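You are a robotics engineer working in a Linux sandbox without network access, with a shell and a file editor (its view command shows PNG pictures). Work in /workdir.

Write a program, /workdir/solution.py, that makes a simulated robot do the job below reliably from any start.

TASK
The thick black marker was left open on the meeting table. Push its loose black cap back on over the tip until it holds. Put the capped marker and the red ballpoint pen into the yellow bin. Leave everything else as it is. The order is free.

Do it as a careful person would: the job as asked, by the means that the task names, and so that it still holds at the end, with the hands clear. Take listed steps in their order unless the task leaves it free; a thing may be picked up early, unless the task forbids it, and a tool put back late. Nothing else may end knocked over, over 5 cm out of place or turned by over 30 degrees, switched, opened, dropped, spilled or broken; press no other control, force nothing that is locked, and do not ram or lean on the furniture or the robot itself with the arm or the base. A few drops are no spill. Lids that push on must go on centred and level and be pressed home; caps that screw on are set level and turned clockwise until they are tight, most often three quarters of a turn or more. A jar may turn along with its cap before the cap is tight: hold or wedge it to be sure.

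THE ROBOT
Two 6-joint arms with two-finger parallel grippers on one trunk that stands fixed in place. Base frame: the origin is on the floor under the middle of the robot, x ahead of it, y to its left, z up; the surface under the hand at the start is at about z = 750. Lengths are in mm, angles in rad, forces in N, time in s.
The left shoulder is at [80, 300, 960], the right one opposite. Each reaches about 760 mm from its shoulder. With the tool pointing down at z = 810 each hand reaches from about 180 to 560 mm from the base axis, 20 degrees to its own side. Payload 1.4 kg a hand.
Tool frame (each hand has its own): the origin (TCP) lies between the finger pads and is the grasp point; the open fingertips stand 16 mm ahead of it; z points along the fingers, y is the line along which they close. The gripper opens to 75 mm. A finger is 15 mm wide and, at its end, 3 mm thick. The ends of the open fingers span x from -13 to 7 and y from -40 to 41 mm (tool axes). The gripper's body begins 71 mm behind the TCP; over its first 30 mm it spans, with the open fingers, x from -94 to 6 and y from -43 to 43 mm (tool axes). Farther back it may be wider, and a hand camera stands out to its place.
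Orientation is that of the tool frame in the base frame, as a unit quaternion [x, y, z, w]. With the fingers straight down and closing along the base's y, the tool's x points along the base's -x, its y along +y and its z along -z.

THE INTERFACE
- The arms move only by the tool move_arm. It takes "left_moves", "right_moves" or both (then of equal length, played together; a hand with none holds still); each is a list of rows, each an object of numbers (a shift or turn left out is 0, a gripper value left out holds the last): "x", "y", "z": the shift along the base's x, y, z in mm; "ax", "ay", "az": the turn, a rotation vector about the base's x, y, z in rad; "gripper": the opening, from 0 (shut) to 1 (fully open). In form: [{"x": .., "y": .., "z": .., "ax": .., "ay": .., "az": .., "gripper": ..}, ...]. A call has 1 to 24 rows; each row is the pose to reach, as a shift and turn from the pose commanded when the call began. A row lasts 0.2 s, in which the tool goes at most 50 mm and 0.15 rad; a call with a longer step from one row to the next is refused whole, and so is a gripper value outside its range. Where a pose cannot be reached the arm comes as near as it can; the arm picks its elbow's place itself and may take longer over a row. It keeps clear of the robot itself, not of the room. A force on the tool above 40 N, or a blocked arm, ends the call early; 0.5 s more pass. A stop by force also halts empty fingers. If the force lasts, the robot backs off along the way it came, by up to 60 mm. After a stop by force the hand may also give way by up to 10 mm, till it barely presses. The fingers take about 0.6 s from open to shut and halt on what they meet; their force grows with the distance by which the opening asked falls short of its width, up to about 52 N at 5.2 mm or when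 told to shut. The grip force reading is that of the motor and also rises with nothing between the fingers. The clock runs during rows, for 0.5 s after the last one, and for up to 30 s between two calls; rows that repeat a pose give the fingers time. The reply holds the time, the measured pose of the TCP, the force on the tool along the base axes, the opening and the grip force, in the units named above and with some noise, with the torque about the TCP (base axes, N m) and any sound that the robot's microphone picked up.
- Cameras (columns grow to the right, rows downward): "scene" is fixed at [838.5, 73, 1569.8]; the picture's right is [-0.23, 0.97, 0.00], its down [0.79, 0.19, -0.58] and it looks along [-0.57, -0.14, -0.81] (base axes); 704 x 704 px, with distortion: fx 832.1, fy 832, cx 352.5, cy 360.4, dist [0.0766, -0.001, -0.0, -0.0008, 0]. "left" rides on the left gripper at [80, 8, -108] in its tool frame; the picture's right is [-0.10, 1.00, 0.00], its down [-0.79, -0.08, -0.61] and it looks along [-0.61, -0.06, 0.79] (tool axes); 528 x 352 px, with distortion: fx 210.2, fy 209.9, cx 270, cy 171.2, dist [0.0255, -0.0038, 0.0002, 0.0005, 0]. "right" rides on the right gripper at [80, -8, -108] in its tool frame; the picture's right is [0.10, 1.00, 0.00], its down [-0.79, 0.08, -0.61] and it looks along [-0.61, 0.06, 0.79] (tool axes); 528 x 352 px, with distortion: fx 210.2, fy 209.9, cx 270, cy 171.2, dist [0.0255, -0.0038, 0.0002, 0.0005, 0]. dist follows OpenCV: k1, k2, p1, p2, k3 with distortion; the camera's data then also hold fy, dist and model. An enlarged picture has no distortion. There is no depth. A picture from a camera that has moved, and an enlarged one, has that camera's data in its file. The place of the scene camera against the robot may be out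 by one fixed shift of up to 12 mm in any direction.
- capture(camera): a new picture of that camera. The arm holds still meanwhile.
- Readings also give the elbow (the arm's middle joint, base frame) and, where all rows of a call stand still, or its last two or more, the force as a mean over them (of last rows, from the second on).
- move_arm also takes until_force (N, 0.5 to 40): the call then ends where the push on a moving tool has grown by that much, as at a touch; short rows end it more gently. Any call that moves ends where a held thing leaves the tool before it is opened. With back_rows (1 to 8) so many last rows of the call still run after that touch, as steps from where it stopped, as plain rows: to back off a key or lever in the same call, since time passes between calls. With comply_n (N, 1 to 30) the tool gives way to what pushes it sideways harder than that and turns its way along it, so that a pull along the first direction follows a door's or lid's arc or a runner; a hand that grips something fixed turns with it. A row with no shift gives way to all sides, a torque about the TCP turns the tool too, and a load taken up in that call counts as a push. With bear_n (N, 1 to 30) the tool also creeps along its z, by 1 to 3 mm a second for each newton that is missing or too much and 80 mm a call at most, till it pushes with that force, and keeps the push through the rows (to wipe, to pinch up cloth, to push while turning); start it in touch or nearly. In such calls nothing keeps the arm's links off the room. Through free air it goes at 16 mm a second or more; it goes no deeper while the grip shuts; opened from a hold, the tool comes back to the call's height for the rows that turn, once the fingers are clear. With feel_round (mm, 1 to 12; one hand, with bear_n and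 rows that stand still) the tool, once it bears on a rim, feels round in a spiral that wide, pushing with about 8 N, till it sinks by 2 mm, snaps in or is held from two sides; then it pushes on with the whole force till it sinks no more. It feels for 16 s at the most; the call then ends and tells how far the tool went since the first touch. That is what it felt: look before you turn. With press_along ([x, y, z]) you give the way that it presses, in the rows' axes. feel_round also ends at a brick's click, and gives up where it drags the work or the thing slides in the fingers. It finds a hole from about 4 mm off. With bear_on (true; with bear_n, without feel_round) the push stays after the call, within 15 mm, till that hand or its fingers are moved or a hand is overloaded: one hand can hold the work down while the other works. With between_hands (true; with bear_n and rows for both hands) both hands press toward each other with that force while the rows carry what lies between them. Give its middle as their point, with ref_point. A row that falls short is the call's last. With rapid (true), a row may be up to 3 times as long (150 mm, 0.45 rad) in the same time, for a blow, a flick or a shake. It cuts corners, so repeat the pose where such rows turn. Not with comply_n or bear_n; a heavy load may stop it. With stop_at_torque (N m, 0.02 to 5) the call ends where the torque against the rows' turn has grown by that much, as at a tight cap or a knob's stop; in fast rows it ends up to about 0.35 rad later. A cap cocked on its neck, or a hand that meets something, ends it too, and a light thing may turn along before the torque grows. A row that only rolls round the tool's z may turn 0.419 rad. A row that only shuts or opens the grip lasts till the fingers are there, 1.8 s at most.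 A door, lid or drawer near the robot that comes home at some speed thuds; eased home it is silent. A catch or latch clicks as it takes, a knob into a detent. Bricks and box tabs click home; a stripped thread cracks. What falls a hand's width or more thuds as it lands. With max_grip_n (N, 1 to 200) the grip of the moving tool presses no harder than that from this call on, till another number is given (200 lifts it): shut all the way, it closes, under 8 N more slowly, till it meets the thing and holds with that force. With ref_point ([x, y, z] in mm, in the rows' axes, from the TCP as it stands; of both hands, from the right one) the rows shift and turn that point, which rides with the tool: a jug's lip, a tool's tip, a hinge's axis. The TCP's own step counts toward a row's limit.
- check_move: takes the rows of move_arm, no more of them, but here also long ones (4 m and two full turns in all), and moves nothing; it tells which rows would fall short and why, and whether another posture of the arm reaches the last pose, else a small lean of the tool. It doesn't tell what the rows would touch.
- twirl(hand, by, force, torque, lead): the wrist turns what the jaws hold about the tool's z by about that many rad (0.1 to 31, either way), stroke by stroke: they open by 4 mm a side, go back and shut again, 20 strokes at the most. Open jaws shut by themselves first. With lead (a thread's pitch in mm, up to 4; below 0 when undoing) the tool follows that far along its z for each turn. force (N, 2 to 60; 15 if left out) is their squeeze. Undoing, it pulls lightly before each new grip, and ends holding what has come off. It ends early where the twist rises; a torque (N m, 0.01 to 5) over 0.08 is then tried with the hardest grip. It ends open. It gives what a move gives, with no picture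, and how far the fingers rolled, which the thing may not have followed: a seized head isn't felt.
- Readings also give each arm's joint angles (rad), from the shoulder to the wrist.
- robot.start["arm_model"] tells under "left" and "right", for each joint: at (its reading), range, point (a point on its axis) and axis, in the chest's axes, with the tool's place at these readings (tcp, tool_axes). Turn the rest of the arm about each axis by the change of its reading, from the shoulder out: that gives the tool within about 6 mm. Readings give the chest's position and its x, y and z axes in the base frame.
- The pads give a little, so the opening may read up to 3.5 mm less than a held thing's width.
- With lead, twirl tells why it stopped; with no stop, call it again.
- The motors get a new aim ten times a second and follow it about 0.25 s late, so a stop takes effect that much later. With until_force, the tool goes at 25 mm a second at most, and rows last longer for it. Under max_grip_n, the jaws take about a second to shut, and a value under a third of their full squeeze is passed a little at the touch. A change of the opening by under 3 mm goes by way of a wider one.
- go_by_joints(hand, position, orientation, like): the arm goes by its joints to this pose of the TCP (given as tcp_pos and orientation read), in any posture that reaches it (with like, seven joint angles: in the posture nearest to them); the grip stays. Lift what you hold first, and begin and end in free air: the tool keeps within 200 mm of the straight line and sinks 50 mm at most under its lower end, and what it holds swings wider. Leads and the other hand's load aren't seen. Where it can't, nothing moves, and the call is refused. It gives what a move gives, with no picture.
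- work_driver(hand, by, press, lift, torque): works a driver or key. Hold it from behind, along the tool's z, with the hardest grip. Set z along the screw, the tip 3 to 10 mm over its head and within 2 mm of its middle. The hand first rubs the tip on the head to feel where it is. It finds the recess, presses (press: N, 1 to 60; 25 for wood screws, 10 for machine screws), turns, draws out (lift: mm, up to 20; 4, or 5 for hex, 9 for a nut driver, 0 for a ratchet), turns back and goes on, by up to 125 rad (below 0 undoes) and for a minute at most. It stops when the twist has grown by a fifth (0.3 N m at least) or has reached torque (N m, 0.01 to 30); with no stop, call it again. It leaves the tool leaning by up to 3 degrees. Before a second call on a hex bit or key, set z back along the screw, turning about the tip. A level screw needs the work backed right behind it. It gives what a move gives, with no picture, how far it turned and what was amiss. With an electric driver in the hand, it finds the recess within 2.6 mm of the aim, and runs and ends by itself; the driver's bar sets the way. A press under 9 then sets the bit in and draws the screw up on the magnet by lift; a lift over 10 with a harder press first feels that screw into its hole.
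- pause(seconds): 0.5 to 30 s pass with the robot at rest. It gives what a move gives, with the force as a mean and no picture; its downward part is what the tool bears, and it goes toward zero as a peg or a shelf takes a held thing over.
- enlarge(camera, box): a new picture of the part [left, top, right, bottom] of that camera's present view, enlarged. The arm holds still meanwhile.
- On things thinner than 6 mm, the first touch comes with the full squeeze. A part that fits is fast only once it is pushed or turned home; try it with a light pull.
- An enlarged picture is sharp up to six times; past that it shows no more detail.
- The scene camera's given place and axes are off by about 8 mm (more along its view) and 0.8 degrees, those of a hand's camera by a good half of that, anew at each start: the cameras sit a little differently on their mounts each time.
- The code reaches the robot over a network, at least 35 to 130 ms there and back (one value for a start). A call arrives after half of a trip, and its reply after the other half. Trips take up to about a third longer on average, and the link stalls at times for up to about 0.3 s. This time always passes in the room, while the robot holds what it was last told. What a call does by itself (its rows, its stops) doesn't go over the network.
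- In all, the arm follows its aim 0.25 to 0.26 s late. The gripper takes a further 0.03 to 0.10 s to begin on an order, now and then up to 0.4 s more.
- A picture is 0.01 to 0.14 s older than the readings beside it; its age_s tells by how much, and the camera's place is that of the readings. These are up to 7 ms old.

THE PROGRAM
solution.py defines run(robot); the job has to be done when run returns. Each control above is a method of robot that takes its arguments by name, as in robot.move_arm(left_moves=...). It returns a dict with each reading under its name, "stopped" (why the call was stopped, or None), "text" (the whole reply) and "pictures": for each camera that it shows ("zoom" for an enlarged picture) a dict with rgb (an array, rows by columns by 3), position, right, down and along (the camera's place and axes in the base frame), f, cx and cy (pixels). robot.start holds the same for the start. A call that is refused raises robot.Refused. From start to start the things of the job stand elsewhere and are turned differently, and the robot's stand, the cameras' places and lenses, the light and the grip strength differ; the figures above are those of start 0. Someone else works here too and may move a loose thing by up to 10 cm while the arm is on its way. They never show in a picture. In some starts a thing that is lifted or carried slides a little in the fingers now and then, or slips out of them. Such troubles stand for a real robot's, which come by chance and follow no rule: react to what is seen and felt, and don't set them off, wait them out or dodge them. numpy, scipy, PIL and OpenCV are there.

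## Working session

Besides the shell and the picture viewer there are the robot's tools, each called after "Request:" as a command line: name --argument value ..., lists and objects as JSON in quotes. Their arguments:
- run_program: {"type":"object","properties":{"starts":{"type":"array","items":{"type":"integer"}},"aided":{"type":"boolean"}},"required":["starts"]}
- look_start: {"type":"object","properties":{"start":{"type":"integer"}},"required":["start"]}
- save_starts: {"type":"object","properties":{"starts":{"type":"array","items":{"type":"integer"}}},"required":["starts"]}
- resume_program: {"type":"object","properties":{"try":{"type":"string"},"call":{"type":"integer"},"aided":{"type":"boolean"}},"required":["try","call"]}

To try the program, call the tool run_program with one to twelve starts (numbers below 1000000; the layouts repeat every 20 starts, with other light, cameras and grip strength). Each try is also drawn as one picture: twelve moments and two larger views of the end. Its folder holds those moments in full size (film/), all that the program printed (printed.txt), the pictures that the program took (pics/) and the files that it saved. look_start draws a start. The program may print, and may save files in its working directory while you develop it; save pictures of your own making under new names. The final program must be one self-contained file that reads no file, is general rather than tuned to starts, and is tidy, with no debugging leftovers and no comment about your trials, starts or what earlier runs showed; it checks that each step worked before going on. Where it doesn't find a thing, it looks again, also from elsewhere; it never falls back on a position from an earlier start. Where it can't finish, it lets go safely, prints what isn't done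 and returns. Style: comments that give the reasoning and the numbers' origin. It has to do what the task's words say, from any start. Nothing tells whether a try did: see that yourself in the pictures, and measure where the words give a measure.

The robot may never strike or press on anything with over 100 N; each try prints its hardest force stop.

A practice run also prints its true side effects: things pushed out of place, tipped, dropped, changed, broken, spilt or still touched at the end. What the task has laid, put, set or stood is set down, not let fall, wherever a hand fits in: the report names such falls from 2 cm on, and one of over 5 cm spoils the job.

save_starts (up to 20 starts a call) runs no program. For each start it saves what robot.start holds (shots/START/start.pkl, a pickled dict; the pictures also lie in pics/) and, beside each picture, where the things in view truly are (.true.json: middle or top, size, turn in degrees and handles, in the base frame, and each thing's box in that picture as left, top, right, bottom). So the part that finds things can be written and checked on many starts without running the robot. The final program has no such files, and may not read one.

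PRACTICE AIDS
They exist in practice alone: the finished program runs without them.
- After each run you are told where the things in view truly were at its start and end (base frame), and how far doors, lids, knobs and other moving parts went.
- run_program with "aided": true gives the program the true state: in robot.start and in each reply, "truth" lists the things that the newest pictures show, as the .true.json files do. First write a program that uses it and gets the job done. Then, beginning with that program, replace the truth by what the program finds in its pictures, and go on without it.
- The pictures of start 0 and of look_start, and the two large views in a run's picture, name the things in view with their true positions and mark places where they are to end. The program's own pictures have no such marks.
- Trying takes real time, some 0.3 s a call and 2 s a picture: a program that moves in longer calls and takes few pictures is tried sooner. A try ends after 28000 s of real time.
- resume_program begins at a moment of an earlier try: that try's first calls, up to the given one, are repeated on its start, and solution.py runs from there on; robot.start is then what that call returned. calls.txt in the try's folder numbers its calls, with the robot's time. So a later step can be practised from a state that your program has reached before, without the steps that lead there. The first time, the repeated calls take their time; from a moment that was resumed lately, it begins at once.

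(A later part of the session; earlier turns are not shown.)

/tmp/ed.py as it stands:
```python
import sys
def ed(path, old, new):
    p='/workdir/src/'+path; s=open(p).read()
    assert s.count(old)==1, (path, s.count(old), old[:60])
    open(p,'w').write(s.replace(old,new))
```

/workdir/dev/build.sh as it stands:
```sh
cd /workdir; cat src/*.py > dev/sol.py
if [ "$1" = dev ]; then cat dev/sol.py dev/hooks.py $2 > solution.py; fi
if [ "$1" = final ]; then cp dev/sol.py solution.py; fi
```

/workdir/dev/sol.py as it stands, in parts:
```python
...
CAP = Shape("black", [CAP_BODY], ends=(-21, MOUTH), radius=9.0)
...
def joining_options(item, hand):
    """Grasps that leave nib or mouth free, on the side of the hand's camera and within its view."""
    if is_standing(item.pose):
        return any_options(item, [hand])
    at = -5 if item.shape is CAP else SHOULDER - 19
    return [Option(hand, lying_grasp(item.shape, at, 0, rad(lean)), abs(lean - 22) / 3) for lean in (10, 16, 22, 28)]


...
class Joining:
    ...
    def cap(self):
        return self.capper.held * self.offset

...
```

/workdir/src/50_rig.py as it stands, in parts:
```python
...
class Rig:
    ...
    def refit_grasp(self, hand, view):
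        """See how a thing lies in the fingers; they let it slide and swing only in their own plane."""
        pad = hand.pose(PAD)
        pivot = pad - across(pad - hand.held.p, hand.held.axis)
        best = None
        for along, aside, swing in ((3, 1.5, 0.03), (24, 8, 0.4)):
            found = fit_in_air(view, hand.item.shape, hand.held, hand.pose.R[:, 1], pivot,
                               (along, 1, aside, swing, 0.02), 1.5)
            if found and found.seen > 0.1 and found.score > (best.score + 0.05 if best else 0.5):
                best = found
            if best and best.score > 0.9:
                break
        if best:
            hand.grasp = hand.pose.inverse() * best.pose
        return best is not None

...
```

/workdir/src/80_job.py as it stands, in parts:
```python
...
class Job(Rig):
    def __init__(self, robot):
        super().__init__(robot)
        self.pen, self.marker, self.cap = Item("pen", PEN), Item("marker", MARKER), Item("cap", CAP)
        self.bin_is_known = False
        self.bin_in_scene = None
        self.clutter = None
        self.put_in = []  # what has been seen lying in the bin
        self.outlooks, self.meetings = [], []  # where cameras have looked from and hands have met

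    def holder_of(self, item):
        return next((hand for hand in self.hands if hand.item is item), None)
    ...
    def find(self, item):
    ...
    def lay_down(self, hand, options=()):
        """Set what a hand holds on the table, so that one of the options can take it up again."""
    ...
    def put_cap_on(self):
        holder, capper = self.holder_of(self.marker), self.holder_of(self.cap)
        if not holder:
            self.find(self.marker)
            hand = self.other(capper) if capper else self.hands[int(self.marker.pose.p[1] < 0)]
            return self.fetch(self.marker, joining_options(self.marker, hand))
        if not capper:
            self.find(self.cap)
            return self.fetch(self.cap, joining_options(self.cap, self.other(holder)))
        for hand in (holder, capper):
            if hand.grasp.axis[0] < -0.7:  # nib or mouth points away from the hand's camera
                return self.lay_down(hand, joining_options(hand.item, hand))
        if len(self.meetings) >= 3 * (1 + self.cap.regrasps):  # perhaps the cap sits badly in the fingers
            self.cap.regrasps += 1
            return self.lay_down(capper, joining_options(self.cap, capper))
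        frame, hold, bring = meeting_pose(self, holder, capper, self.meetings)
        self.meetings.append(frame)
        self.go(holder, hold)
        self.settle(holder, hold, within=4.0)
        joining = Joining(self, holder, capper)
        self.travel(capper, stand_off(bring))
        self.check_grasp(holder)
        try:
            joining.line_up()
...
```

```bash
cd /workdir && for s in 61 64 81; do awk '$1>=93 && $1<=125' runs/018_start$s/log.txt | grep -v "black (-68\|(0, 68" | cut -c1-170 | head -32; echo; done
```

```text
 93  155.4   -> shut right 15.0
 95  157.1         fit_in_air black (-21, 21.0) 0.79/0.59 [355.1 -59.2 817.5] hd140 el-79 v [-0.1  0.3 -0.3 -0.2 -0.7]
 95  157.1         fit_in_air black (-21, 21.0) 0.92/0.64 [352.3 -56.6 815.8] hd-44 el-77 v [  2.7   0.1  -6.4 -23.2   0.4]
 95  157.1   -> check_grasp right True grasp [4.9 0.1 14.5] hd3 el83 held [352.3 -56.6 815.8] hd-44 el-77 TRUE [349.0, -49.0, 829.0] yaw -104.0 tilt 0
 95  157.1 put_cap_on
 96  161.0   -> travel right [396.5 -298.2 885.7] hd179 lean1 off 4.3
 97  165.8   -> travel left [373.9 54.3 893.6] hd-77 lean60 off 2.4
 98  169.1   -> travel right [374.1 -79.6 968.4] hd159 lean51 off 1.4
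 99  169.1   -> check_grasp left True grasp [-17.9 0.3 8.3] hd0 el22 held [368.8 57.2 874.6] hd-90 el34 TRUE [365.0, 59.0, 876.0] yaw -37.0 tilt 54
100  169.1         fit_in_air black (-21, 21.0) 0.76/0.64 [371.1 -66.8 960.9] hd90 el-34 v [-0.3 -0.1 -0.1  0.4  0.1]
100  169.1         fit_in_air black (-21, 21.0) 0.98/0.57 [368.9 -73.2 966.7] hd103 el-29 v [-8.7 -0.1 -0.9 13.1 -0.3]
100  169.1   -> sight None gap 91.1 miss 1.2 angle 13.1 ahead 0.0 offset [-20.1  -1.6  -0.4] [0. 0. 0.]
103  171.4         fit_in_air black (-21, 21.0) 0.90/0.57 [357.8 -13.1 929.1] hd90 el-34 v [-0.3 -0.1 -0.3  0.4 -0.3]
103  171.4         fit_in_air black (-21, 21.0) 0.90/0.58 [358.4 -12.9 928.3] hd89 el-34 v [ 0.3 -0.3  0.5 -0.3 -0. ]
103  171.4         fit_in_air black (-21, 21.0) 0.99/1.00 [360.9 -24.9 928.8] hd94 el-35 v [10.4  5.3  7.5 -2.5 -3.1]
103  171.4   -> measure True gap 9.7 miss 7.9 angle 3.6 ahead 0.0 offset [-9.6  4.1  2.8] [-0.   2.4 -2. ]
107  174.3         fit_in_air black (-21, 21.0) 0.92/0.41 [364.0 -15.1 925.8] hd85 el-36 v [ 0.7 -0.2  0.6 -0.3  0.3]
107  174.3         fit_in_air black (-21, 21.0) 0.98/1.00 [368.2 -22.9 929.7] hd89 el-35 v [ 1.3 -0.1  0.9 -0.3 -0.2]
107  174.3   -> measure True gap 8.5 miss 0.3 angle 0.6 ahead 0.0 offset [-8.3  4.3  2.4] [-0.   2.7 -2.1]
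110  175.7         fit_in_air black (-21, 21.0) 0.90/0.41 [364.7 -11.7 923.5] hd85 el-36 v [ 0.8 -0.   0.7 -0.4  0.3]
110  175.7         fit_in_air black (-21, 21.0) 0.82/0.62 [365.5 -8.2 920.9] hd69 el-40 v [  5.3   0.2   1.  -13.7   0.5]
110  175.7         fit_in_air black (-21, 21.0) 0.97/1.00 [368.7 -20.0 928.5] hd89 el-35 v [-1.1 -0.5  0.6 -0.4 -0.3]
110  175.7   -> measure True gap 5.4 miss 0.7 angle 0.4 ahead 0.0 offset [-9.4  4.2  2.1] [-0.   2.8 -2.4]
114  179.0         fit_in_air black (-21, 21.0) 0.96/0.67 [368.5 -0.4 915.3] hd89 el-34 v [ 1.3 -1.   0.2  0.  -0.1]
114  179.0   -> measure True gap -16.8 miss 0.8 angle 0.4 ahead 0.0 offset [-9.4  3.2  1.8] [-0.   3.1 -2.2]
116  181.6   -> advance None gap -25.6 miss 0.6 angle 0.4 ahead 0.5 offset [-9.4  3.2  1.8] [-0.   3.1 -2.2]
117  182.8   -> advance None gap -31.1 miss 1.3 angle 0.5 ahead 1.0 offset [-9.4  3.2  1.8] [-0.   3.1 -2.2]
118  184.2   -> advance None gap -32.1 miss 1.6 angle 0.4 ahead 6.0 offset [-9.4  3.2  1.8] [-0.   3.1 -2.2]
119  185.5    !! move_arm None ['heard: snap']
119  185.5   -> advance None gap -33.2 miss 1.2 angle 0.8 ahead 10.9 offset [-9.4  3.2  1.8] [-0.   3.1 -2.2]
120  187.5   -> advance None gap -31.2 miss 2.8 angle 0.7 ahead -4.0 offset [-9.4  3.2  1.8] [-0.   3.1 -2.2]
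120  187.5   -> holds True gap -31.2 miss 2.8 angle 0.7 ahead -4.0 offset [-9.4  3.2  1.8] [-0.   3.1 -2.2]

 93  146.1         fit_in_air black (-21, 21.0) 0.84/0.57 [352.6 -44.9 825.6] hd134 el-83 v [ 1.6  0.1 -0.4 -0.  -0.1]
 93  146.1         fit_in_air black (-21, 21.0) 0.94/0.62 [351.1 -43.4 822.9] hd-44 el-77 v [  4.8   0.2  -3.5 -19.1  -0.1]
 93  146.1   -> check_grasp right True grasp [3.1 0.2 15.0] hd0 el82 held [351.1 -43.4 822.9] hd-44 el-77 TRUE [351.0, -49.0, 830.0] yaw -111.0 tilt 3
 93  146.1 put_cap_on
 94  149.7   -> travel right [399.1 -297.7 886.3] hd179 lean0 off 3.0
 95  154.7   -> travel left [375.4 54.3 892.0] hd-78 lean60 off 3.4
 96  158.0   -> travel right [370.7 -80.0 967.7] hd157 lean51 off 2.1
 97  158.0   -> check_grasp left True grasp [-17.7 0.2 8.0] hd0 el22 held [370.4 57.6 873.3] hd-90 el35 TRUE [371.0, 60.0, 872.0] yaw -71.0 tilt 56
 98  158.0         fit_in_air black (-21, 21.0) 0.79/0.60 [370.0 -67.3 959.6] hd89 el-35 v [-0.2  0.1 -0.   0.2  0.2]
 98  158.0         fit_in_air black (-21, 21.0) 0.99/0.57 [368.7 -72.7 963.8] hd102 el-29 v [-6.9 -0.1  0.4 12.8  0.1]
 98  158.0   -> sight None gap 83.2 miss 4.8 angle 12.4 ahead 0.0 offset [-13.1  -2.4   1. ] [0. 0. 0.]
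101  160.5         fit_in_air black (-21, 21.0) 0.95/0.56 [362.4 -15.5 932.9] hd90 el-34 v [-0.5 -0.1 -0.4  0.4 -0.1]
101  160.5         fit_in_air black (-21, 21.0) 0.99/1.00 [360.0 -31.3 928.8] hd93 el-38 v [ 2.6  2.6  6.8 -2.1 -0.7]
101  160.5   -> measure True gap 15.8 miss 8.9 angle 2.7 ahead 0.0 offset [-10.7  -3.    6. ] [ 0.  -1.2 -1.9]
106  164.4         fit_in_air black (-21, 21.0) 0.94/0.39 [371.2 -10.1 928.5] hd87 el-33 v [ 0.9 -0.1  0.7 -0.4  0.1]
106  164.4         fit_in_air black (-21, 21.0) 0.99/1.00 [369.7 -24.1 926.5] hd89 el-35 v [ 0.2  0.1  4.2 -0.3 -0.5]
106  164.4   -> measure True gap 8.5 miss 1.5 angle 0.4 ahead 0.0 offset [-10.6  -1.9   5.1] [ 0.  -0.8 -2.2]
111  167.8         fit_in_air black (-21, 21.0) 0.90/0.39 [369.3 -7.7 923.5] hd87 el-33 v [ 0.8  0.1  0.7 -0.3  0. ]
111  167.8         fit_in_air black (-21, 21.0) 0.79/0.63 [369.8 -3.7 920.8] hd69 el-38 v [  5.7   0.2   0.4 -15.4   0.1]
111  167.8         fit_in_air black (-21, 21.0) 0.98/1.00 [366.8 -22.9 921.4] hd89 el-35 v [-0.8 -0.7  4.4  0.1 -0.3]
111  167.8   -> measure True gap 4.6 miss 2.4 angle 0.6 ahead 0.0 offset [-11.5  -2.8   5.3] [ 0.  -0.6 -2.4]
114  169.4         fit_in_air black (-21, 21.0) 0.88/0.40 [371.2 -7.3 924.0] hd86 el-33 v [ 0.8  0.   0.7 -0.2  0. ]
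114  169.4         fit_in_air black (-21, 21.0) 0.81/0.62 [370.5 -3.9 922.4] hd69 el-37 v [  4.6   0.1  -1.1 -15.    0.2]
114  169.4         fit_in_air black (-21, 21.0) 0.97/1.00 [367.5 -22.7 922.2] hd89 el-34 v [-0.2 -1.2  4.5  0.2 -0.4]
114  169.4   -> measure True gap 4.9 miss 1.0 angle 0.3 ahead 0.0 offset [-11.9  -3.7   4.7] [ 0.  -0.4 -2.7]
118  172.9         fit_in_air black (-21, 21.0) 0.89/0.65 [370.8 -1.3 913.2] hd89 el-34 v [ 1.2  1.5  0.5 -0.   0.1]
118  172.9   -> measure True gap -16.6 miss 1.2 angle 0.3 ahead 0.0 offset [-11.9  -3.    6. ] [ 0.  -0.3 -2.5]
120  175.6   -> advance None gap -26.1 miss 0.9 angle 0.4 ahead 0.1 offset [-11.9  -3.    6. ] [ 0.  -0.3 -2.5]
121  177.0   -> advance None gap -31.7 miss 1.4 angle 0.1 ahead 0.5 offset [-11.9  -3.    6. ] [ 0.  -0.3 -2.5]
122  178.4   -> advance None gap -32.5 miss 1.3 angle 0.7 ahead 5.7 offset [-11.9  -3.    6. ] [ 0.  -0.3 -2.5]
123  179.7    !! move_arm None ['heard: snap']
123  179.7   -> advance None gap -33.5 miss 1.8 angle 1.0 ahead 10.7 offset [-11.9  -3.    6. ] [ 0.  -0.3 -2.5]

 96  152.6   -> shut right 15.3
 98  154.3         fit_in_air black (-21, 21.0) 0.82/0.59 [359.0 -53.2 821.3] hd131 el-79 v [ 2.3  0.7 -0.6  0.2 -0.4]
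 98  154.3         fit_in_air black (-21, 21.0) 0.92/0.67 [357.1 -51.3 816.4] hd-41 el-78 v [  7.9   0.7  -3.9 -21.8  -0.3]
 98  154.3   -> check_grasp right True grasp [4.8 0.6 17.3] hd-2 el81 held [357.1 -51.3 816.4] hd-41 el-78 TRUE [353.0, -45.0, 830.0] yaw -121.0 tilt 2
 98  154.3 put_cap_on
 99  158.2   -> travel right [395.9 -301.4 885.0] hd179 lean1 off 1.4
100  163.2   -> travel left [330.1 112.8 858.1] hd-76 lean59 off 5.4
102  167.4   -> travel right [332.3 -21.1 936.8] hd157 lean52 off 1.7
103  167.4   -> check_grasp left True grasp [-18.9 -0.2 7.6] hd0 el22 held [328.1 116.1 837.8] hd-89 el34 TRUE [324.0, 119.0, 836.0] yaw -120.0 tilt 54
104  167.4         fit_in_air black (-21, 21.0) 0.78/0.67 [330.7 -5.7 928.1] hd89 el-34 v [-0.2  0.1 -0.1  0.4  0.1]
104  167.4         fit_in_air black (-21, 21.0) 0.97/0.61 [328.2 -12.6 933.2] hd105 el-27 v [-8.5 -0.6  0.2 15.2 -0.3]
104  167.4   -> sight None gap 90.5 miss 7.1 angle 14.2 ahead 0.0 offset [-19.2   0.6  -1.1] [0. 0. 0.]
109  171.8         fit_in_air black (-21, 21.0) 0.82/0.59 [314.5 44.6 891.7] hd90 el-34 v [-0.2  0.2 -0.2  0.3  0. ]
109  171.8         fit_in_air black (-21, 21.0) 0.81/0.59 [315.8 45.1 891.2] hd88 el-34 v [ 0.5  0.5  1.  -0.9  0.6]
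109  171.8         fit_in_air black (-21, 21.0) 0.98/1.00 [316.4 33.3 895.3] hd90 el-35 v [ 7.8  3.2  5.7 -1.3  0.3]
109  171.8   -> measure True gap 11.6 miss 11.5 angle 1.6 ahead 0.0 offset [-11.3   3.7  -0.1] [-0.  -0.2  0.2]
114  175.9         fit_in_air black (-21, 21.0) 0.92/0.45 [327.0 45.4 889.0] hd91 el-35 v [0.3 0.5 0.1 0.  0.3]
114  175.9         fit_in_air black (-21, 21.0) 0.97/1.00 [329.1 35.9 893.1] hd91 el-35 v [ 1.2 -0.3  4.8 -0.3 -0. ]
114  175.9   -> measure True gap 8.2 miss 3.1 angle 0.1 ahead 0.0 offset [-10.1   4.   -1. ] [ 0.  -0.2  0.2]
119  179.3         fit_in_air black (-21, 21.0) 0.88/0.45 [325.1 45.8 882.2] hd91 el-36 v [ 0.5  0.1  0.5 -0.3 -0.2]
119  179.3         fit_in_air black (-21, 21.0) 0.77/0.65 [326.8 49.5 878.5] hd73 el-41 v [  5.7   0.    1.5 -14.7  -0.3]
119  179.3         fit_in_air black (-21, 21.0) 0.97/1.00 [326.9 36.2 887.0] hd90 el-35 v [-0.6 -0.4  3.6  0.3 -0.1]
119  179.3   -> measure True gap 4.4 miss 3.4 angle 0.7 ahead 0.0 offset [-10.7   3.2  -0.6] [-0.   0.1  0.4]
124  182.8         fit_in_air black (-21, 21.0) 0.82/0.47 [325.0 46.8 883.8] hd91 el-36 v [ 0.3  0.1  0.3 -0.2 -0.2]
124  182.8         fit_in_air black (-21, 21.0) 0.74/0.66 [324.0 50.2 882.0] hd70 el-41 v [  4.3   0.1  -2.  -17.7  -0.2]
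124  182.8         fit_in_air black (-21, 21.0) 0.97/1.00 [326.3 36.8 888.2] hd91 el-35 v [-0.1 -0.6  4.2  0.3 -0.5]
124  182.8   -> measure True gap 4.4 miss 1.4 angle 0.5 ahead 0.0 offset [-10.8   2.9  -0.8] [-0.   0.7  0.2]
```

```bash
cd /workdir && cat > /tmp/e.py <<'EOF'
import sys; sys.path.insert(0,'/tmp')
from ed import ed
ed('50_rig.py','''        best = None
        for along, aside, swing in''','''        # The wider search must do clearly better: the cap's clip, which its outline lacks, can pass for a swing.
        best, margin = None, 0.15 if hand.item.shape is CAP else 0.05
        for along, aside, swing in''')
ed('50_rig.py','(best.score + 0.05 if best else 0.5)','(best.score + margin if best else 0.5)')
ed('50_rig.py','if best and best.score > 0.9:','if best and best.score + margin > 0.95:')
ed('80_job.py','''        if not capper:
            self.find(self.cap)
''','''        if not capper:
            self.misses = 0
            self.find(self.cap)
''')
ed('80_job.py','''        if len(self.meetings) >= 3 * (1 + self.cap.regrasps):  # perhaps the cap sits badly in the fingers
            self.cap.regrasps += 1
            return self.lay_down(capper, joining_options(self.cap, capper))
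''','''        if self.misses >= 3:  # perhaps the cap sits badly in the fingers
            return self.lay_down(capper, joining_options(self.cap, capper))
        self.misses += 1  # till it has worked
''')
ed('80_job.py','''        self.outlooks, self.meetings = [], []  # where cameras have looked from and hands have met
''','''        self.outlooks, self.meetings = [], []  # where cameras have looked from and hands have met
        self.misses = 0  # tries to put the cap on since it was taken up
''')
EOF
python /tmp/e.py && bash dev/build.sh dev
```

```text
(no output)
```

Request:
run_program --starts '[100,101,102,103,104,105,106,107,108,109,110,111]'

```text
start 100: the program ran to its end; ended at 280 s after 155 calls; force stops 0; side effects: none; picture: runs/023_start100/film.png
truly, at the start (base frame, mm): permanent marker middle [369.0, 152.0, 758.0], turned -97.0 degrees; parts bin middle [564.0, 4.0, 805.0], turned -98.0 degrees; ballpoint pen middle [424.0, -187.0, 755.0], turned -70.0 degrees; red pen button middle [358.0, -212.0, 755.0], slid to -0.0 (shut 0.0, open 5.0); pencil middle [510.0, 219.0, 754.0], turned -85.0 degrees; marker cap middle [351.0, -50.0, 771.0], turned -90.0 degrees; ballpoint pen middle [620.0, 645.0, 755.0], turned 169.0 degrees
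truly, at the end (base frame, mm): permanent marker middle [586.0, 6.0, 765.0], turned -8.0 degrees; parts bin middle [562.0, 6.0, 805.0], turned -98.0 degrees; ballpoint pen middle [602.0, 16.0, 761.0], turned -9.0 degrees; pencil middle [510.0, 219.0, 754.0], turned -85.0 degrees; marker cap middle [580.0, -48.0, 765.0], turned -9.0 degrees; red pen button middle [593.0, -54.0, 761.0], slid to -0.0 (shut 0.0, open 5.0)
truly, parts that move: red pen button slides from 0 (shut) to 5 (open) mm: -0 at the start, -0 to -0 on the way, -0 at the end; cable box lid turns from 0 (shut) to 105 (open) degrees: -0 at the start, -0 to -0 on the way, -0 at the end

start 101: the program ran to its end; ended at 322 s after 170 calls; force stops 0; side effects: none; picture: runs/023_start101/film.png
truly, at the start (base frame, mm): permanent marker middle [369.0, 152.0, 758.0], turned -97.0 degrees; parts bin middle [601.0, -35.0, 805.0], turned 9.0 degrees; ballpoint pen middle [424.0, -187.0, 755.0], turned -70.0 degrees; red pen button middle [358.0, -212.0, 755.0], slid to -0.0 (shut 0.0, open 5.0); pencil middle [510.0, 219.0, 754.0], turned -85.0 degrees; marker cap middle [351.0, -50.0, 771.0], turned -90.0 degrees; ballpoint pen middle [620.0, 645.0, 755.0], turned 169.0 degrees
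truly, at the end (base frame, mm): permanent marker middle [621.0, -42.0, 765.0], turned -110.0 degrees; parts bin middle [606.0, -35.0, 805.0], turned 9.0 degrees; ballpoint pen middle [623.0, -4.0, 761.0], turned -96.0 degrees; pencil middle [510.0, 219.0, 754.0], turned -85.0 degrees; red pen button middle [553.0, 2.0, 761.0], slid to -0.0 (shut 0.0, open 5.0); marker cap middle [673.0, -59.0, 764.0], turned -110.0 degrees
truly, parts that move: red pen button slides from 0 (shut) to 5 (open) mm: -0 at the start, -0 to -0 on the way, -0 at the end; cable box lid turns from 0 (shut) to 105 (open) degrees: -0 at the start, -0 to -0 on the way, -0 at the end

start 102: the program ran to its end; ended at 300 s after 176 calls; force stops 0; side effects: none; picture: runs/023_start102/film.png
truly, at the start (base frame, mm): permanent marker middle [319.0, 102.0, 758.0], turned -97.0 degrees; parts bin middle [567.0, -110.0, 805.0], turned 88.0 degrees; ballpoint pen middle [374.0, -237.0, 755.0], turned -70.0 degrees; red pen button middle [308.0, -262.0, 755.0], slid to -0.0 (shut 0.0, open 5.0); pencil middle [460.0, 169.0, 754.0], turned -85.0 degrees; marker cap middle [301.0, -100.0, 771.0], turned -90.0 degrees; ballpoint pen middle [570.0, 595.0, 755.0], turned 169.0 degrees; cable box lid middle [706.0, -100.0, 748.0], turned to -0.0 degrees (shut 0.0, open 105.0); ballpoint pen middle [657.0, 618.0, 755.0], turned 26.0 degrees; clear pen button middle [584.0, 665.0, 755.0], slid to -0.0 (shut 0.0, open 5.0)
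truly, at the end (base frame, mm): permanent marker middle [589.0, -115.0, 765.0], turned -1.0 degrees; parts bin middle [566.0, -111.0, 805.0], turned 88.0 degrees; ballpoint pen middle [604.0, -117.0, 761.0], turned -1.0 degrees; pencil middle [460.0, 169.0, 754.0], turned -85.0 degrees; marker cap middle [590.0, -169.0, 765.0], turned -1.0 degrees; red pen button middle [603.0, -187.0, 761.0], slid to -0.0 (shut 0.0, open 5.0); cable box lid middle [706.0, -100.0, 748.0], turned to -0.0 degrees (shut 0.0, open 105.0)
truly, parts that move: red pen button slides from 0 (shut) to 5 (open) mm: -0 at the start, -0 to -0 on the way, -0 at the end; cable box lid turns from 0 (shut) to 105 (open) degrees: -0 at the start, -0 to -0 on the way, -0 at the end; clear pen button slides from 0 (shut) to 5 (open) mm: -0 at the start, -0 to -0 on the way, -0 at the end

start 103: the program ran to its end; ended at 297 s after 174 calls; force stops 0; side effects: none; picture: runs/023_start103/film.png
truly, at the start (base frame, mm): permanent marker middle [369.0, 102.0, 758.0], turned -97.0 degrees; parts bin middle [617.0, -105.0, 805.0], turned 4.0 degrees; ballpoint pen middle [424.0, -237.0, 755.0], turned -70.0 degrees; red pen button middle [358.0, -262.0, 755.0], slid to -0.0 (shut 0.0, open 5.0); pencil middle [510.0, 169.0, 754.0], turned -85.0 degrees; marker cap middle [351.0, -100.0, 771.0], turned -90.0 degrees; ballpoint pen middle [620.0, 595.0, 755.0], turned 169.0 degrees; cable box lid middle [756.0, -100.0, 748.0], turned to -0.0 degrees (shut 0.0, open 105.0)
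truly, at the end (base frame, mm): permanent marker middle [630.0, -107.0, 764.0], turned 72.0 degrees; parts bin middle [618.0, -105.0, 805.0], turned 4.0 degrees; ballpoint pen middle [631.0, -65.0, 761.0], turned -105.0 degrees; pencil middle [510.0, 169.0, 754.0], turned -85.0 degrees; marker cap middle [682.0, -122.0, 765.0], turned 72.0 degrees; cable box lid middle [756.0, -100.0, 748.0], turned to -0.0 degrees (shut 0.0, open 105.0)
truly, parts that move: red pen button slides from 0 (shut) to 5 (open) mm: -0 at the start, -0 to -0 on the way, -0 at the end; cable box lid turns from 0 (shut) to 105 (open) degrees: -0 at the start, -0 to -0 on the way, -0 at the end

start 104: the program ran to its end; ended at 276 s after 161 calls; force stops 0; side effects: none; picture: runs/023_start104/film.png
truly, at the start (base frame, mm): permanent marker middle [369.0, 152.0, 758.0], turned -97.0 degrees; parts bin middle [591.0, -94.0, 805.0], turned -93.0 degrees; ballpoint pen middle [424.0, -187.0, 755.0], turned -70.0 degrees; red pen button middle [358.0, -212.0, 755.0], slid to -0.0 (shut 0.0, open 5.0); pencil middle [510.0, 219.0, 754.0], turned -85.0 degrees; marker cap middle [351.0, -50.0, 771.0], turned -90.0 degrees; ballpoint pen middle [620.0, 645.0, 755.0], turned 169.0 degrees
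truly, at the end (base frame, mm): permanent marker middle [613.0, -93.0, 765.0], turned -15.0 degrees; parts bin middle [588.0, -92.0, 805.0], turned -93.0 degrees; ballpoint pen middle [629.0, -88.0, 761.0], turned -15.0 degrees; pencil middle [510.0, 219.0, 754.0], turned -85.0 degrees; marker cap middle [600.0, -145.0, 766.0], turned -15.0 degrees; red pen button middle [612.0, -156.0, 761.0], slid to -0.0 (shut 0.0, open 5.0)
truly, parts that move: red pen button slides from 0 (shut) to 5 (open) mm: -0 at the start, -0 to -0 on the way, -0 at the end; cable box lid turns from 0 (shut) to 105 (open) degrees: -0 at the start, -0 to -0 on the way, -0 at the end

start 105: the program ran to its end; ended at 300 s after 167 calls; force stops 0; side effects: none; picture: runs/023_start105/film.png
truly, at the start (base frame, mm): permanent marker middle [369.0, 152.0, 758.0], turned -97.0 degrees; parts bin middle [631.0, -134.0, 805.0], turned 83.0 degrees; ballpoint pen middle [424.0, -187.0, 755.0], turned -70.0 degrees; red pen button middle [358.0, -212.0, 755.0], slid to -0.0 (shut 0.0, open 5.0); pencil middle [510.0, 219.0, 754.0], turned -85.0 degrees; marker cap middle [351.0, -50.0, 771.0], turned -90.0 degrees; ballpoint pen middle [620.0, 645.0, 755.0], turned 169.0 degrees
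truly, at the end (base frame, mm): permanent marker middle [654.0, -138.0, 765.0], turned -7.0 degrees; parts bin middle [631.0, -134.0, 805.0], turned 83.0 degrees; ballpoint pen middle [688.0, -137.0, 761.0], turned -2.0 degrees; pencil middle [510.0, 219.0, 754.0], turned -85.0 degrees; marker cap middle [660.0, -84.0, 764.0], turned -7.0 degrees
truly, parts that move: red pen button slides from 0 (shut) to 5 (open) mm: -0 at the start, -0 to -0 on the way, -0 at the end; cable box lid turns from 0 (shut) to 105 (open) degrees: -0 at the start, -0 to -0 on the way, -0 at the end

start 106: the program ran to its end; ended at 340 s after 187 calls; force stops 0; side effects: none; picture: runs/023_start106/film.png
truly, at the start (base frame, mm): permanent marker middle [319.0, 202.0, 758.0], turned -97.0 degrees; parts bin middle [581.0, -41.0, 805.0], turned 103.0 degrees; ballpoint pen middle [374.0, -137.0, 755.0], turned -70.0 degrees; pencil middle [460.0, 269.0, 754.0], turned -85.0 degrees; red pen button middle [308.0, -162.0, 755.0], slid to -0.0 (shut 0.0, open 5.0); marker cap middle [301.0, 0.0, 771.0], turned -90.0 degrees; cable box lid middle [706.0, 0.0, 748.0], turned to -0.0 degrees (shut 0.0, open 105.0)
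truly, at the end (base frame, mm): permanent marker middle [610.0, -43.0, 765.0], turned 19.0 degrees; parts bin middle [581.0, -41.0, 805.0], turned 103.0 degrees; ballpoint pen middle [631.0, -30.0, 761.0], turned -168.0 degrees; pencil middle [460.0, 269.0, 754.0], turned -85.0 degrees; marker cap middle [628.0, -94.0, 764.0], turned -161.0 degrees; red pen button middle [615.0, 39.0, 761.0], slid to -0.0 (shut 0.0, open 5.0); cable box lid middle [706.0, 0.0, 748.0], turned to -0.0 degrees (shut 0.0, open 105.0)
truly, parts that move: red pen button slides from 0 (shut) to 5 (open) mm: -0 at the start, -0 to -0 on the way, -0 at the end; cable box lid turns from 0 (shut) to 105 (open) degrees: -0 at the start, -0 to -0 on the way, -0 at the end

start 107: the program ran to its end; ended at 323 s after 180 calls; force stops 0; side effects: none; picture: runs/023_start107/film.png
truly, at the start (base frame, mm): permanent marker middle [369.0, 152.0, 758.0], turned -97.0 degrees; parts bin middle [542.0, -11.0, 805.0], turned 0.0 degrees; ballpoint pen middle [424.0, -187.0, 755.0], turned -70.0 degrees; red pen button middle [358.0, -212.0, 755.0], slid to -0.0 (shut 0.0, open 5.0); pencil middle [510.0, 219.0, 754.0], turned -85.0 degrees; marker cap middle [351.0, -50.0, 771.0], turned -90.0 degrees; ballpoint pen middle [620.0, 645.0, 755.0], turned 169.0 degrees
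truly, at the end (base frame, mm): permanent marker middle [545.0, 2.0, 765.0], turned 74.0 degrees; parts bin middle [542.0, -10.0, 805.0], turned 0.0 degrees; ballpoint pen middle [547.0, 30.0, 761.0], turned -105.0 degrees; pencil middle [510.0, 219.0, 754.0], turned -85.0 degrees; red pen button middle [478.0, 46.0, 761.0], slid to -0.0 (shut 0.0, open 5.0); marker cap middle [597.0, -12.0, 764.0], turned -106.0 degrees
truly, parts that move: red pen button slides from 0 (shut) to 5 (open) mm: -0 at the start, -0 to -0 on the way, -0 at the end; cable box lid turns from 0 (shut) to 105 (open) degrees: -0 at the start, -0 to -0 on the way, -0 at the end

start 108: the program ran to its end; ended at 308 s after 169 calls; force stops 0; side effects: none; picture: runs/023_start108/film.png
truly, at the start (base frame, mm): permanent marker middle [369.0, 152.0, 758.0], turned -97.0 degrees; parts bin middle [620.0, -154.0, 805.0], turned 108.0 degrees; ballpoint pen middle [424.0, -187.0, 755.0], turned -70.0 degrees; red pen button middle [358.0, -212.0, 755.0], slid to -0.0 (shut 0.0, open 5.0); pencil middle [510.0, 219.0, 754.0], turned -85.0 degrees; marker cap middle [351.0, -50.0, 771.0], turned -90.0 degrees; ballpoint pen middle [620.0, 645.0, 755.0], turned 169.0 degrees
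truly, at the end (base frame, mm): permanent marker middle [661.0, -144.0, 765.0], turned 20.0 degrees; parts bin middle [620.0, -154.0, 805.0], turned 108.0 degrees; ballpoint pen middle [678.0, -135.0, 761.0], turned -161.0 degrees; pencil middle [510.0, 219.0, 754.0], turned -85.0 degrees; marker cap middle [641.0, -93.0, 765.0], turned -160.0 degrees; red pen button middle [654.0, -69.0, 761.0], slid to -0.0 (shut 0.0, open 5.0)
truly, parts that move: red pen button slides from 0 (shut) to 5 (open) mm: -0 at the start, -0 to -0 on the way, -0 at the end; cable box lid turns from 0 (shut) to 105 (open) degrees: -0 at the start, -0 to -0 on the way, -0 at the end

start 109: the program ran to its end; ended at 292 s after 166 calls; force stops 0; side effects: none; picture: runs/023_start109/film.png
truly, at the start (base frame, mm): permanent marker middle [319.0, 152.0, 758.0], turned -97.0 degrees; parts bin middle [489.0, -22.0, 805.0], turned -87.0 degrees; ballpoint pen middle [374.0, -187.0, 755.0], turned -70.0 degrees; pencil middle [460.0, 219.0, 754.0], turned -85.0 degrees; red pen button middle [308.0, -212.0, 755.0], slid to -0.0 (shut 0.0, open 5.0); marker cap middle [301.0, -50.0, 771.0], turned -90.0 degrees; ballpoint pen middle [570.0, 645.0, 755.0], turned 169.0 degrees; cable box lid middle [706.0, -50.0, 748.0], turned to -0.0 degrees (shut 0.0, open 105.0); white pen button middle [688.0, 605.0, 755.0], slid to -0.0 (shut 0.0, open 5.0)
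truly, at the end (base frame, mm): permanent marker middle [519.0, -9.0, 775.0], turned 36.0 degrees; parts bin middle [486.0, -21.0, 805.0], turned -87.0 degrees; ballpoint pen middle [513.0, -13.0, 761.0], turned -7.0 degrees; pencil middle [460.0, 219.0, 754.0], turned -85.0 degrees; red pen button middle [506.0, -83.0, 761.0], slid to -0.0 (shut 0.0, open 5.0); marker cap middle [537.0, -60.0, 768.0], turned -164.0 degrees; cable box lid middle [706.0, -50.0, 748.0], turned to -0.0 degrees (shut 0.0, open 105.0)
truly, parts that move: red pen button slides from 0 (shut) to 5 (open) mm: -0 at the start, -0 to -0 on the way, -0 at the end; cable box lid turns from 0 (shut) to 105 (open) degrees: -0 at the start, -0 to -0 on the way, -0 at the end; white pen button slides from 0 (shut) to 5 (open) mm: -0 at the start, -0 to -0 on the way, -0 at the end

start 110: the program ran to its end; ended at 337 s after 180 calls; force stops 0; side effects: none; picture: runs/023_start110/film.png
truly, at the start (base frame, mm): permanent marker middle [369.0, 202.0, 758.0], turned -97.0 degrees; parts bin middle [557.0, -6.0, 805.0], turned -4.0 degrees; ballpoint pen middle [424.0, -137.0, 755.0], turned -70.0 degrees; pencil middle [510.0, 269.0, 754.0], turned -85.0 degrees; red pen button middle [358.0, -162.0, 755.0], slid to -0.0 (shut 0.0, open 5.0); marker cap middle [351.0, 0.0, 771.0], turned -90.0 degrees
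truly, at the end (base frame, mm): permanent marker middle [556.0, -47.0, 765.0], turned -101.0 degrees; parts bin middle [558.0, -6.0, 805.0], turned -4.0 degrees; ballpoint pen middle [581.0, 28.0, 761.0], turned -75.0 degrees; pencil middle [510.0, 269.0, 754.0], turned -85.0 degrees; red pen button middle [514.0, 9.0, 761.0], slid to -0.0 (shut 0.0, open 5.0); marker cap middle [610.0, -56.0, 764.0], turned -101.0 degrees
truly, parts that move: red pen button slides from 0 (shut) to 5 (open) mm: -0 at the start, -0 to -0 on the way, -0 at the end; cable box lid turns from 0 (shut) to 105 (open) degrees: -0 at the start, -0 to -0 on the way, -0 at the end

start 111: the program ran to its end; ended at 321 s after 177 calls; force stops 0; side effects: none; picture: runs/023_start111/film.png
truly, at the start (base frame, mm): permanent marker middle [319.0, 102.0, 758.0], turned -97.0 degrees; parts bin middle [532.0, -18.0, 805.0], turned -9.0 degrees; ballpoint pen middle [374.0, -237.0, 755.0], turned -70.0 degrees; red pen button middle [308.0, -262.0, 755.0], slid to -0.0 (shut 0.0, open 5.0); pencil middle [460.0, 169.0, 754.0], turned -85.0 degrees; marker cap middle [301.0, -100.0, 771.0], turned -90.0 degrees; ballpoint pen middle [570.0, 595.0, 755.0], turned 169.0 degrees; cable box lid middle [706.0, -100.0, 748.0], turned to -0.0 degrees (shut 0.0, open 105.0); ballpoint pen middle [657.0, 618.0, 755.0], turned 26.0 degrees; clear pen button middle [584.0, 665.0, 755.0], slid to -0.0 (shut 0.0, open 5.0)
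truly, at the end (base frame, mm): permanent marker middle [540.0, -4.0, 765.0], turned -108.0 degrees; parts bin middle [532.0, -20.0, 805.0], turned -9.0 degrees; ballpoint pen middle [545.0, 23.0, 761.0], turned -113.0 degrees; pencil middle [460.0, 169.0, 754.0], turned -85.0 degrees; red pen button middle [480.0, 50.0, 761.0], slid to -0.0 (shut 0.0, open 5.0); marker cap middle [592.0, -22.0, 764.0], turned -108.0 degrees; cable box lid middle [706.0, -100.0, 748.0], turned to -0.0 degrees (shut 0.0, open 105.0)
truly, parts that move: red pen button slides from 0 (shut) to 5 (open) mm: -0 at the start, -0 to -0 on the way, -0 at the end; cable box lid turns from 0 (shut) to 105 (open) degrees: -0 at the start, -0 to -0 on the way, -0 at the end; clear pen button slides from 0 (shut) to 5 (open) mm: -0 at the start, -0 to -0 on the way, -0 at the end
```

View /workdir/runs/023_start109/film.png

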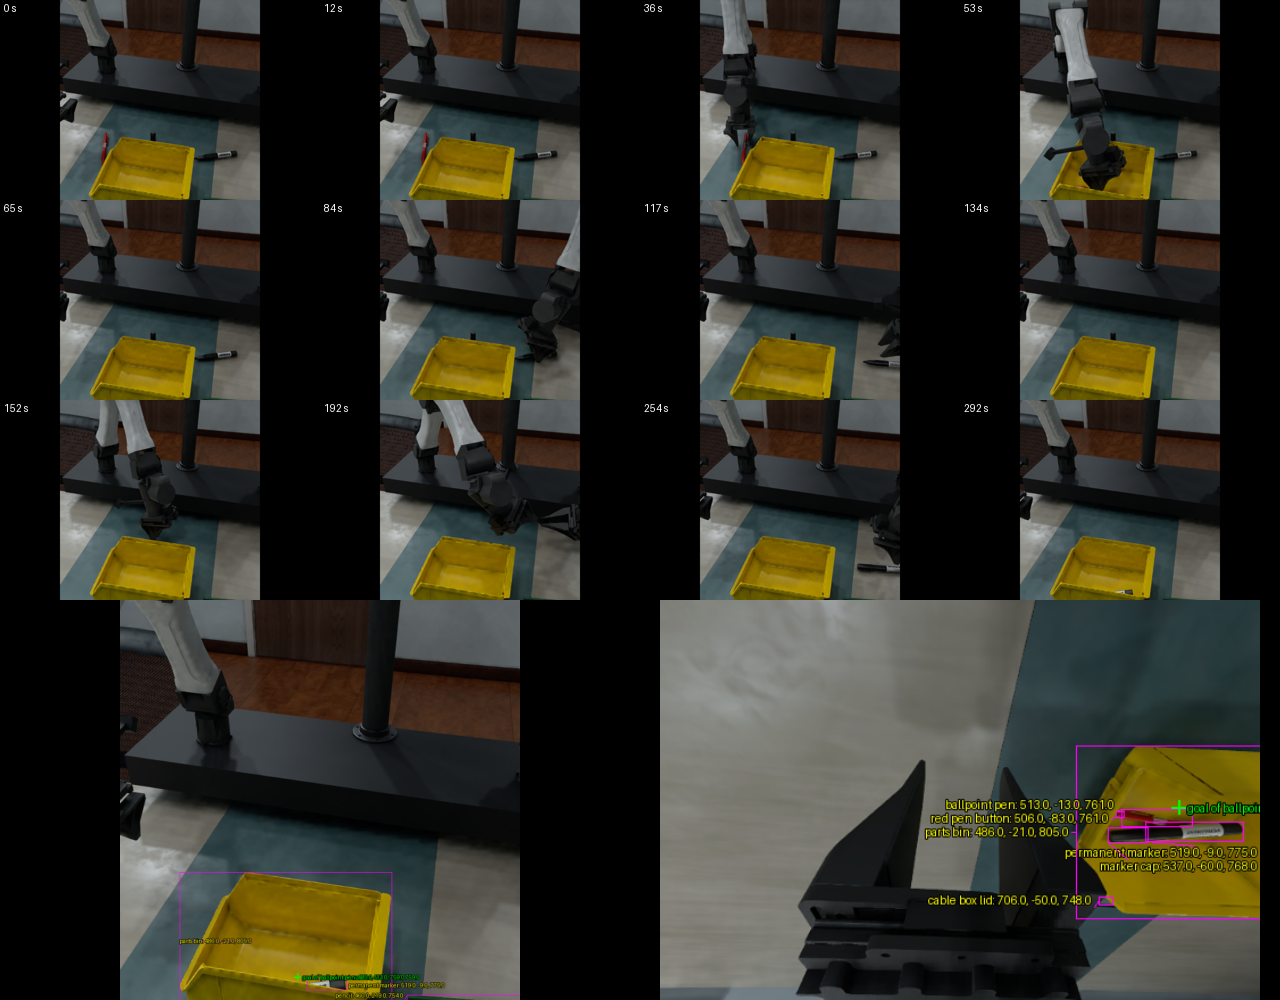

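```bash
cd /workdir; ls runs/023_start109; cat runs/023_start109/printed.txt | head; for f in runs/023_*/log.txt; do echo $f $(grep -c "lay_down" $f) $(grep "place_in_bin" $f | sed 's/.*room//' | tr '\n' ' ') $(grep -c "> measure " $f) $(grep "END" $f); done; grep -h "!!" runs/023_*/log.txt | sed 's/^ *[0-9]* *[0-9.]* *//' | sort | uniq -c
```

```text
calls.txt
film
film.png
log.txt
pics
printed.txt
rec.pkl
solution.py
runs/023_start100/log.txt 2 20.0 7.8 19.5 3 155 280.0 END real 475 cpu 63
runs/023_start101/log.txt 2 9.1 8.7 -0.5 8.8 8.1 4 170 322.1 END real 539 cpu 81
runs/023_start102/log.txt 2 19.5 5.1 16.5 7 176 300.3 END real 520 cpu 64
runs/023_start103/log.txt 2 11.3 10.3 -4.6 9.1 9.1 5 174 297.3 END real 524 cpu 68
runs/023_start104/log.txt 2 20.4 -4.3 19.6 4 161 276.2 END real 470 cpu 60
runs/023_start105/log.txt 2 12.5 -4.7 11.3 5 167 299.8 END real 504 cpu 61
runs/023_start106/log.txt 2 13.7 8.6 19.0 7 187 340.3 END real 548 cpu 64
runs/023_start107/log.txt 2 14.7 7.2 15.4 7 180 322.7 END real 544 cpu 66
runs/023_start108/log.txt 2 17.0 -1.7 17.6 5 169 307.6 END real 524 cpu 61
runs/023_start109/log.txt 2 19.9 9.2 18.8 5 166 291.6 END real 513 cpu 64
runs/023_start110/log.txt 2 10.6 6.6 15.0 4 180 336.6 END real 530 cpu 64
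runs/023_start111/log.txt 2 16.8 6.5 18.4 5 177 320.5 END real 527 cpu 64
     12 !! move_arm None ['heard: snap']
```

```bash
cd /workdir && for s in 109 102 104; do grep "place_in_bin\|confirm\|let_go\|measure_bin" runs/023_start$s/log.txt | cut -c1-190; echo; done
```

```text
  3    5.9   -> measure_bin True [490.2 -24.8 759.1] hd-86 el0 tilt [-0.1 -1.1  0. ] 
  9   15.8   -> confirm True [369.7 -188.2 754.1] hd18 el0 
 20   41.2    place_in_bin right [-5.2 29.8 13.3] hd170 el-1 room 19.9
 24   46.2   -> measure_bin True [490.2 -21.7 748.4] hd-87 el0 tilt [0.1 1.1 0. ] 
 28   54.8 let_go right [-36. -62. 135.]
 30   58.9   -> let_go [475.6 -94.0 898.0] hd-91 lean27
 31   58.9   -> confirm True [520.4 -11.6 759.8] hd82 el0 
 37   69.2   -> confirm True [320.6 148.1 758.0] hd-63 el0 
 56   98.7 let_go left [ 0.  0. 55.]
 58  101.8   -> let_go [320.2 246.8 819.4] hd99 lean26
 59  101.8   -> confirm True [327.5 239.0 758.5] hd-80 el0 
 78  137.7   -> confirm True [322.4 -47.4 765.9] hd0 el-90 
127  201.6    place_in_bin left [-8.7 43.0 23.7] hd170 el-7 room 9.2
134  224.6 let_go left [ 0.  0. 55.]
136  228.2   -> let_go [356.0 228.6 822.4] hd-79 lean21
137  228.2   -> confirm True [350.1 236.2 759.6] hd-79 el0 
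150  265.9    place_in_bin left [-9.1 31.4 25.8] hd9 el-9 room 18.8
154  271.9   -> measure_bin True [482.1 -24.0 747.0] hd-86 el0 tilt [-2.3 -1.1  0. ] 
162  283.2 let_go left [-42.   2. 135.]
164  287.1   -> let_go [462.0 5.3 909.4] hd99 lean18
165  287.1   -> confirm True [523.9 -27.8 760.4] hd-70 el0 

  4    8.2   -> measure_bin True [576.9 -114.8 746.9] hd84 el0 tilt [1.6 2.2 0. ] 
 11   20.1   -> confirm True [374.2 -237.3 755.8] hd14 el0 
 22   44.6    place_in_bin right [-7.6 -37.0 17.1] hd0 el-5 room 19.5
 26   51.3   -> measure_bin True [566.3 -112.8 746.1] hd83 el0 tilt [ 1.1 -0.3  0. ] 
 31   61.1 let_go right [-48.  11. 135.]
 33   65.2   -> let_go [542.1 -151.1 894.4] hd-95 lean19
 34   65.2   -> confirm True [606.4 -120.9 759.8] hd83 el0 
 40   75.7   -> confirm True [317.6 96.5 755.1] hd-66 el0 
 58  105.0 let_go left [ 0.  0. 55.]
 60  108.7   -> let_go [290.9 162.9 821.1] hd80 lean2
 61  108.7   -> confirm True [290.2 159.7 754.8] hd-100 el0 
 80  143.2   -> confirm True [309.2 -100.6 766.0] hd0 el-90 
141  219.0    place_in_bin left [-16.3 -43.2 20.7] hd178 el4 room 5.1
146  240.2 let_go left [ 0.  0. 55.]
148  243.9   -> let_go [371.0 -12.0 819.1] hd-118 lean23
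149  243.9   -> confirm True [376.9 -1.9 757.8] hd-118 el0 
161  274.1    place_in_bin right [-5.5 -19.4 18.4] hd-179 el3 room 16.5
165  279.3   -> measure_bin True [563.9 -115.6 745.5] hd82 el0 tilt [0.9 0.  0. ] 
172  290.3 let_go right [-34.   7. 135.]
174  294.3   -> let_go [547.5 -129.4 898.8] hd-95 lean14
175  294.3   -> confirm True [589.7 -115.7 761.8] hd-95 el0 

  4    7.4   -> measure_bin True [586.9 -90.5 750.0] hd-92 el0 tilt [-1.  -2.7  0. ] 
 11   18.7   -> confirm True [426.4 -187.0 752.5] hd20 el0 
 22   43.5    place_in_bin right [-7.7 30.3 13.4] hd169 el0 room 20.4
 26   48.6   -> measure_bin True [589.5 -91.0 751.7] hd-92 el0 tilt [-0.  -4.3  0. ] 
 32   58.9 let_go right [-43. -52. 135.]
 34   62.8   -> let_go [570.6 -154.7 900.6] hd-95 lean29
 35   62.8   -> confirm True [628.1 -83.0 762.2] hd76 el0 
 41   73.1   -> confirm True [366.1 146.1 757.0] hd-66 el0 
 61  104.3 let_go left [ 0.  0. 55.]
 63  107.2   -> let_go [350.9 162.7 818.6] hd59 lean1
 64  107.2   -> confirm True [350.0 161.9 752.1] hd-119 el0 
 83  140.3   -> confirm True [359.5 -46.3 760.8] hd0 el-90 
128  198.4    place_in_bin left [-34.4 -53.2 20.8] hd128 el3 room -4.3
134  217.9 let_go left [ 0.  0. 55.]
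136  221.4   -> let_go [379.4 148.4 818.4] hd-100 lean22
137  221.4   -> confirm True [383.9 158.4 756.5] hd-100 el0 
149  252.2    place_in_bin right [-10.0 27.8 17.3] hd-9 el-2 room 19.6
153  258.3   -> measure_bin True [586.5 -89.5 753.3] hd-93 el0 tilt [ 0.1 -4.   0. ] 
157  266.8 let_go right [-44. -52. 135.]
159  270.7   -> let_go [563.6 -149.8 906.6] hd-95 lean28
160  270.7   -> confirm True [627.1 -75.4 764.4] hd-103 el0 
```

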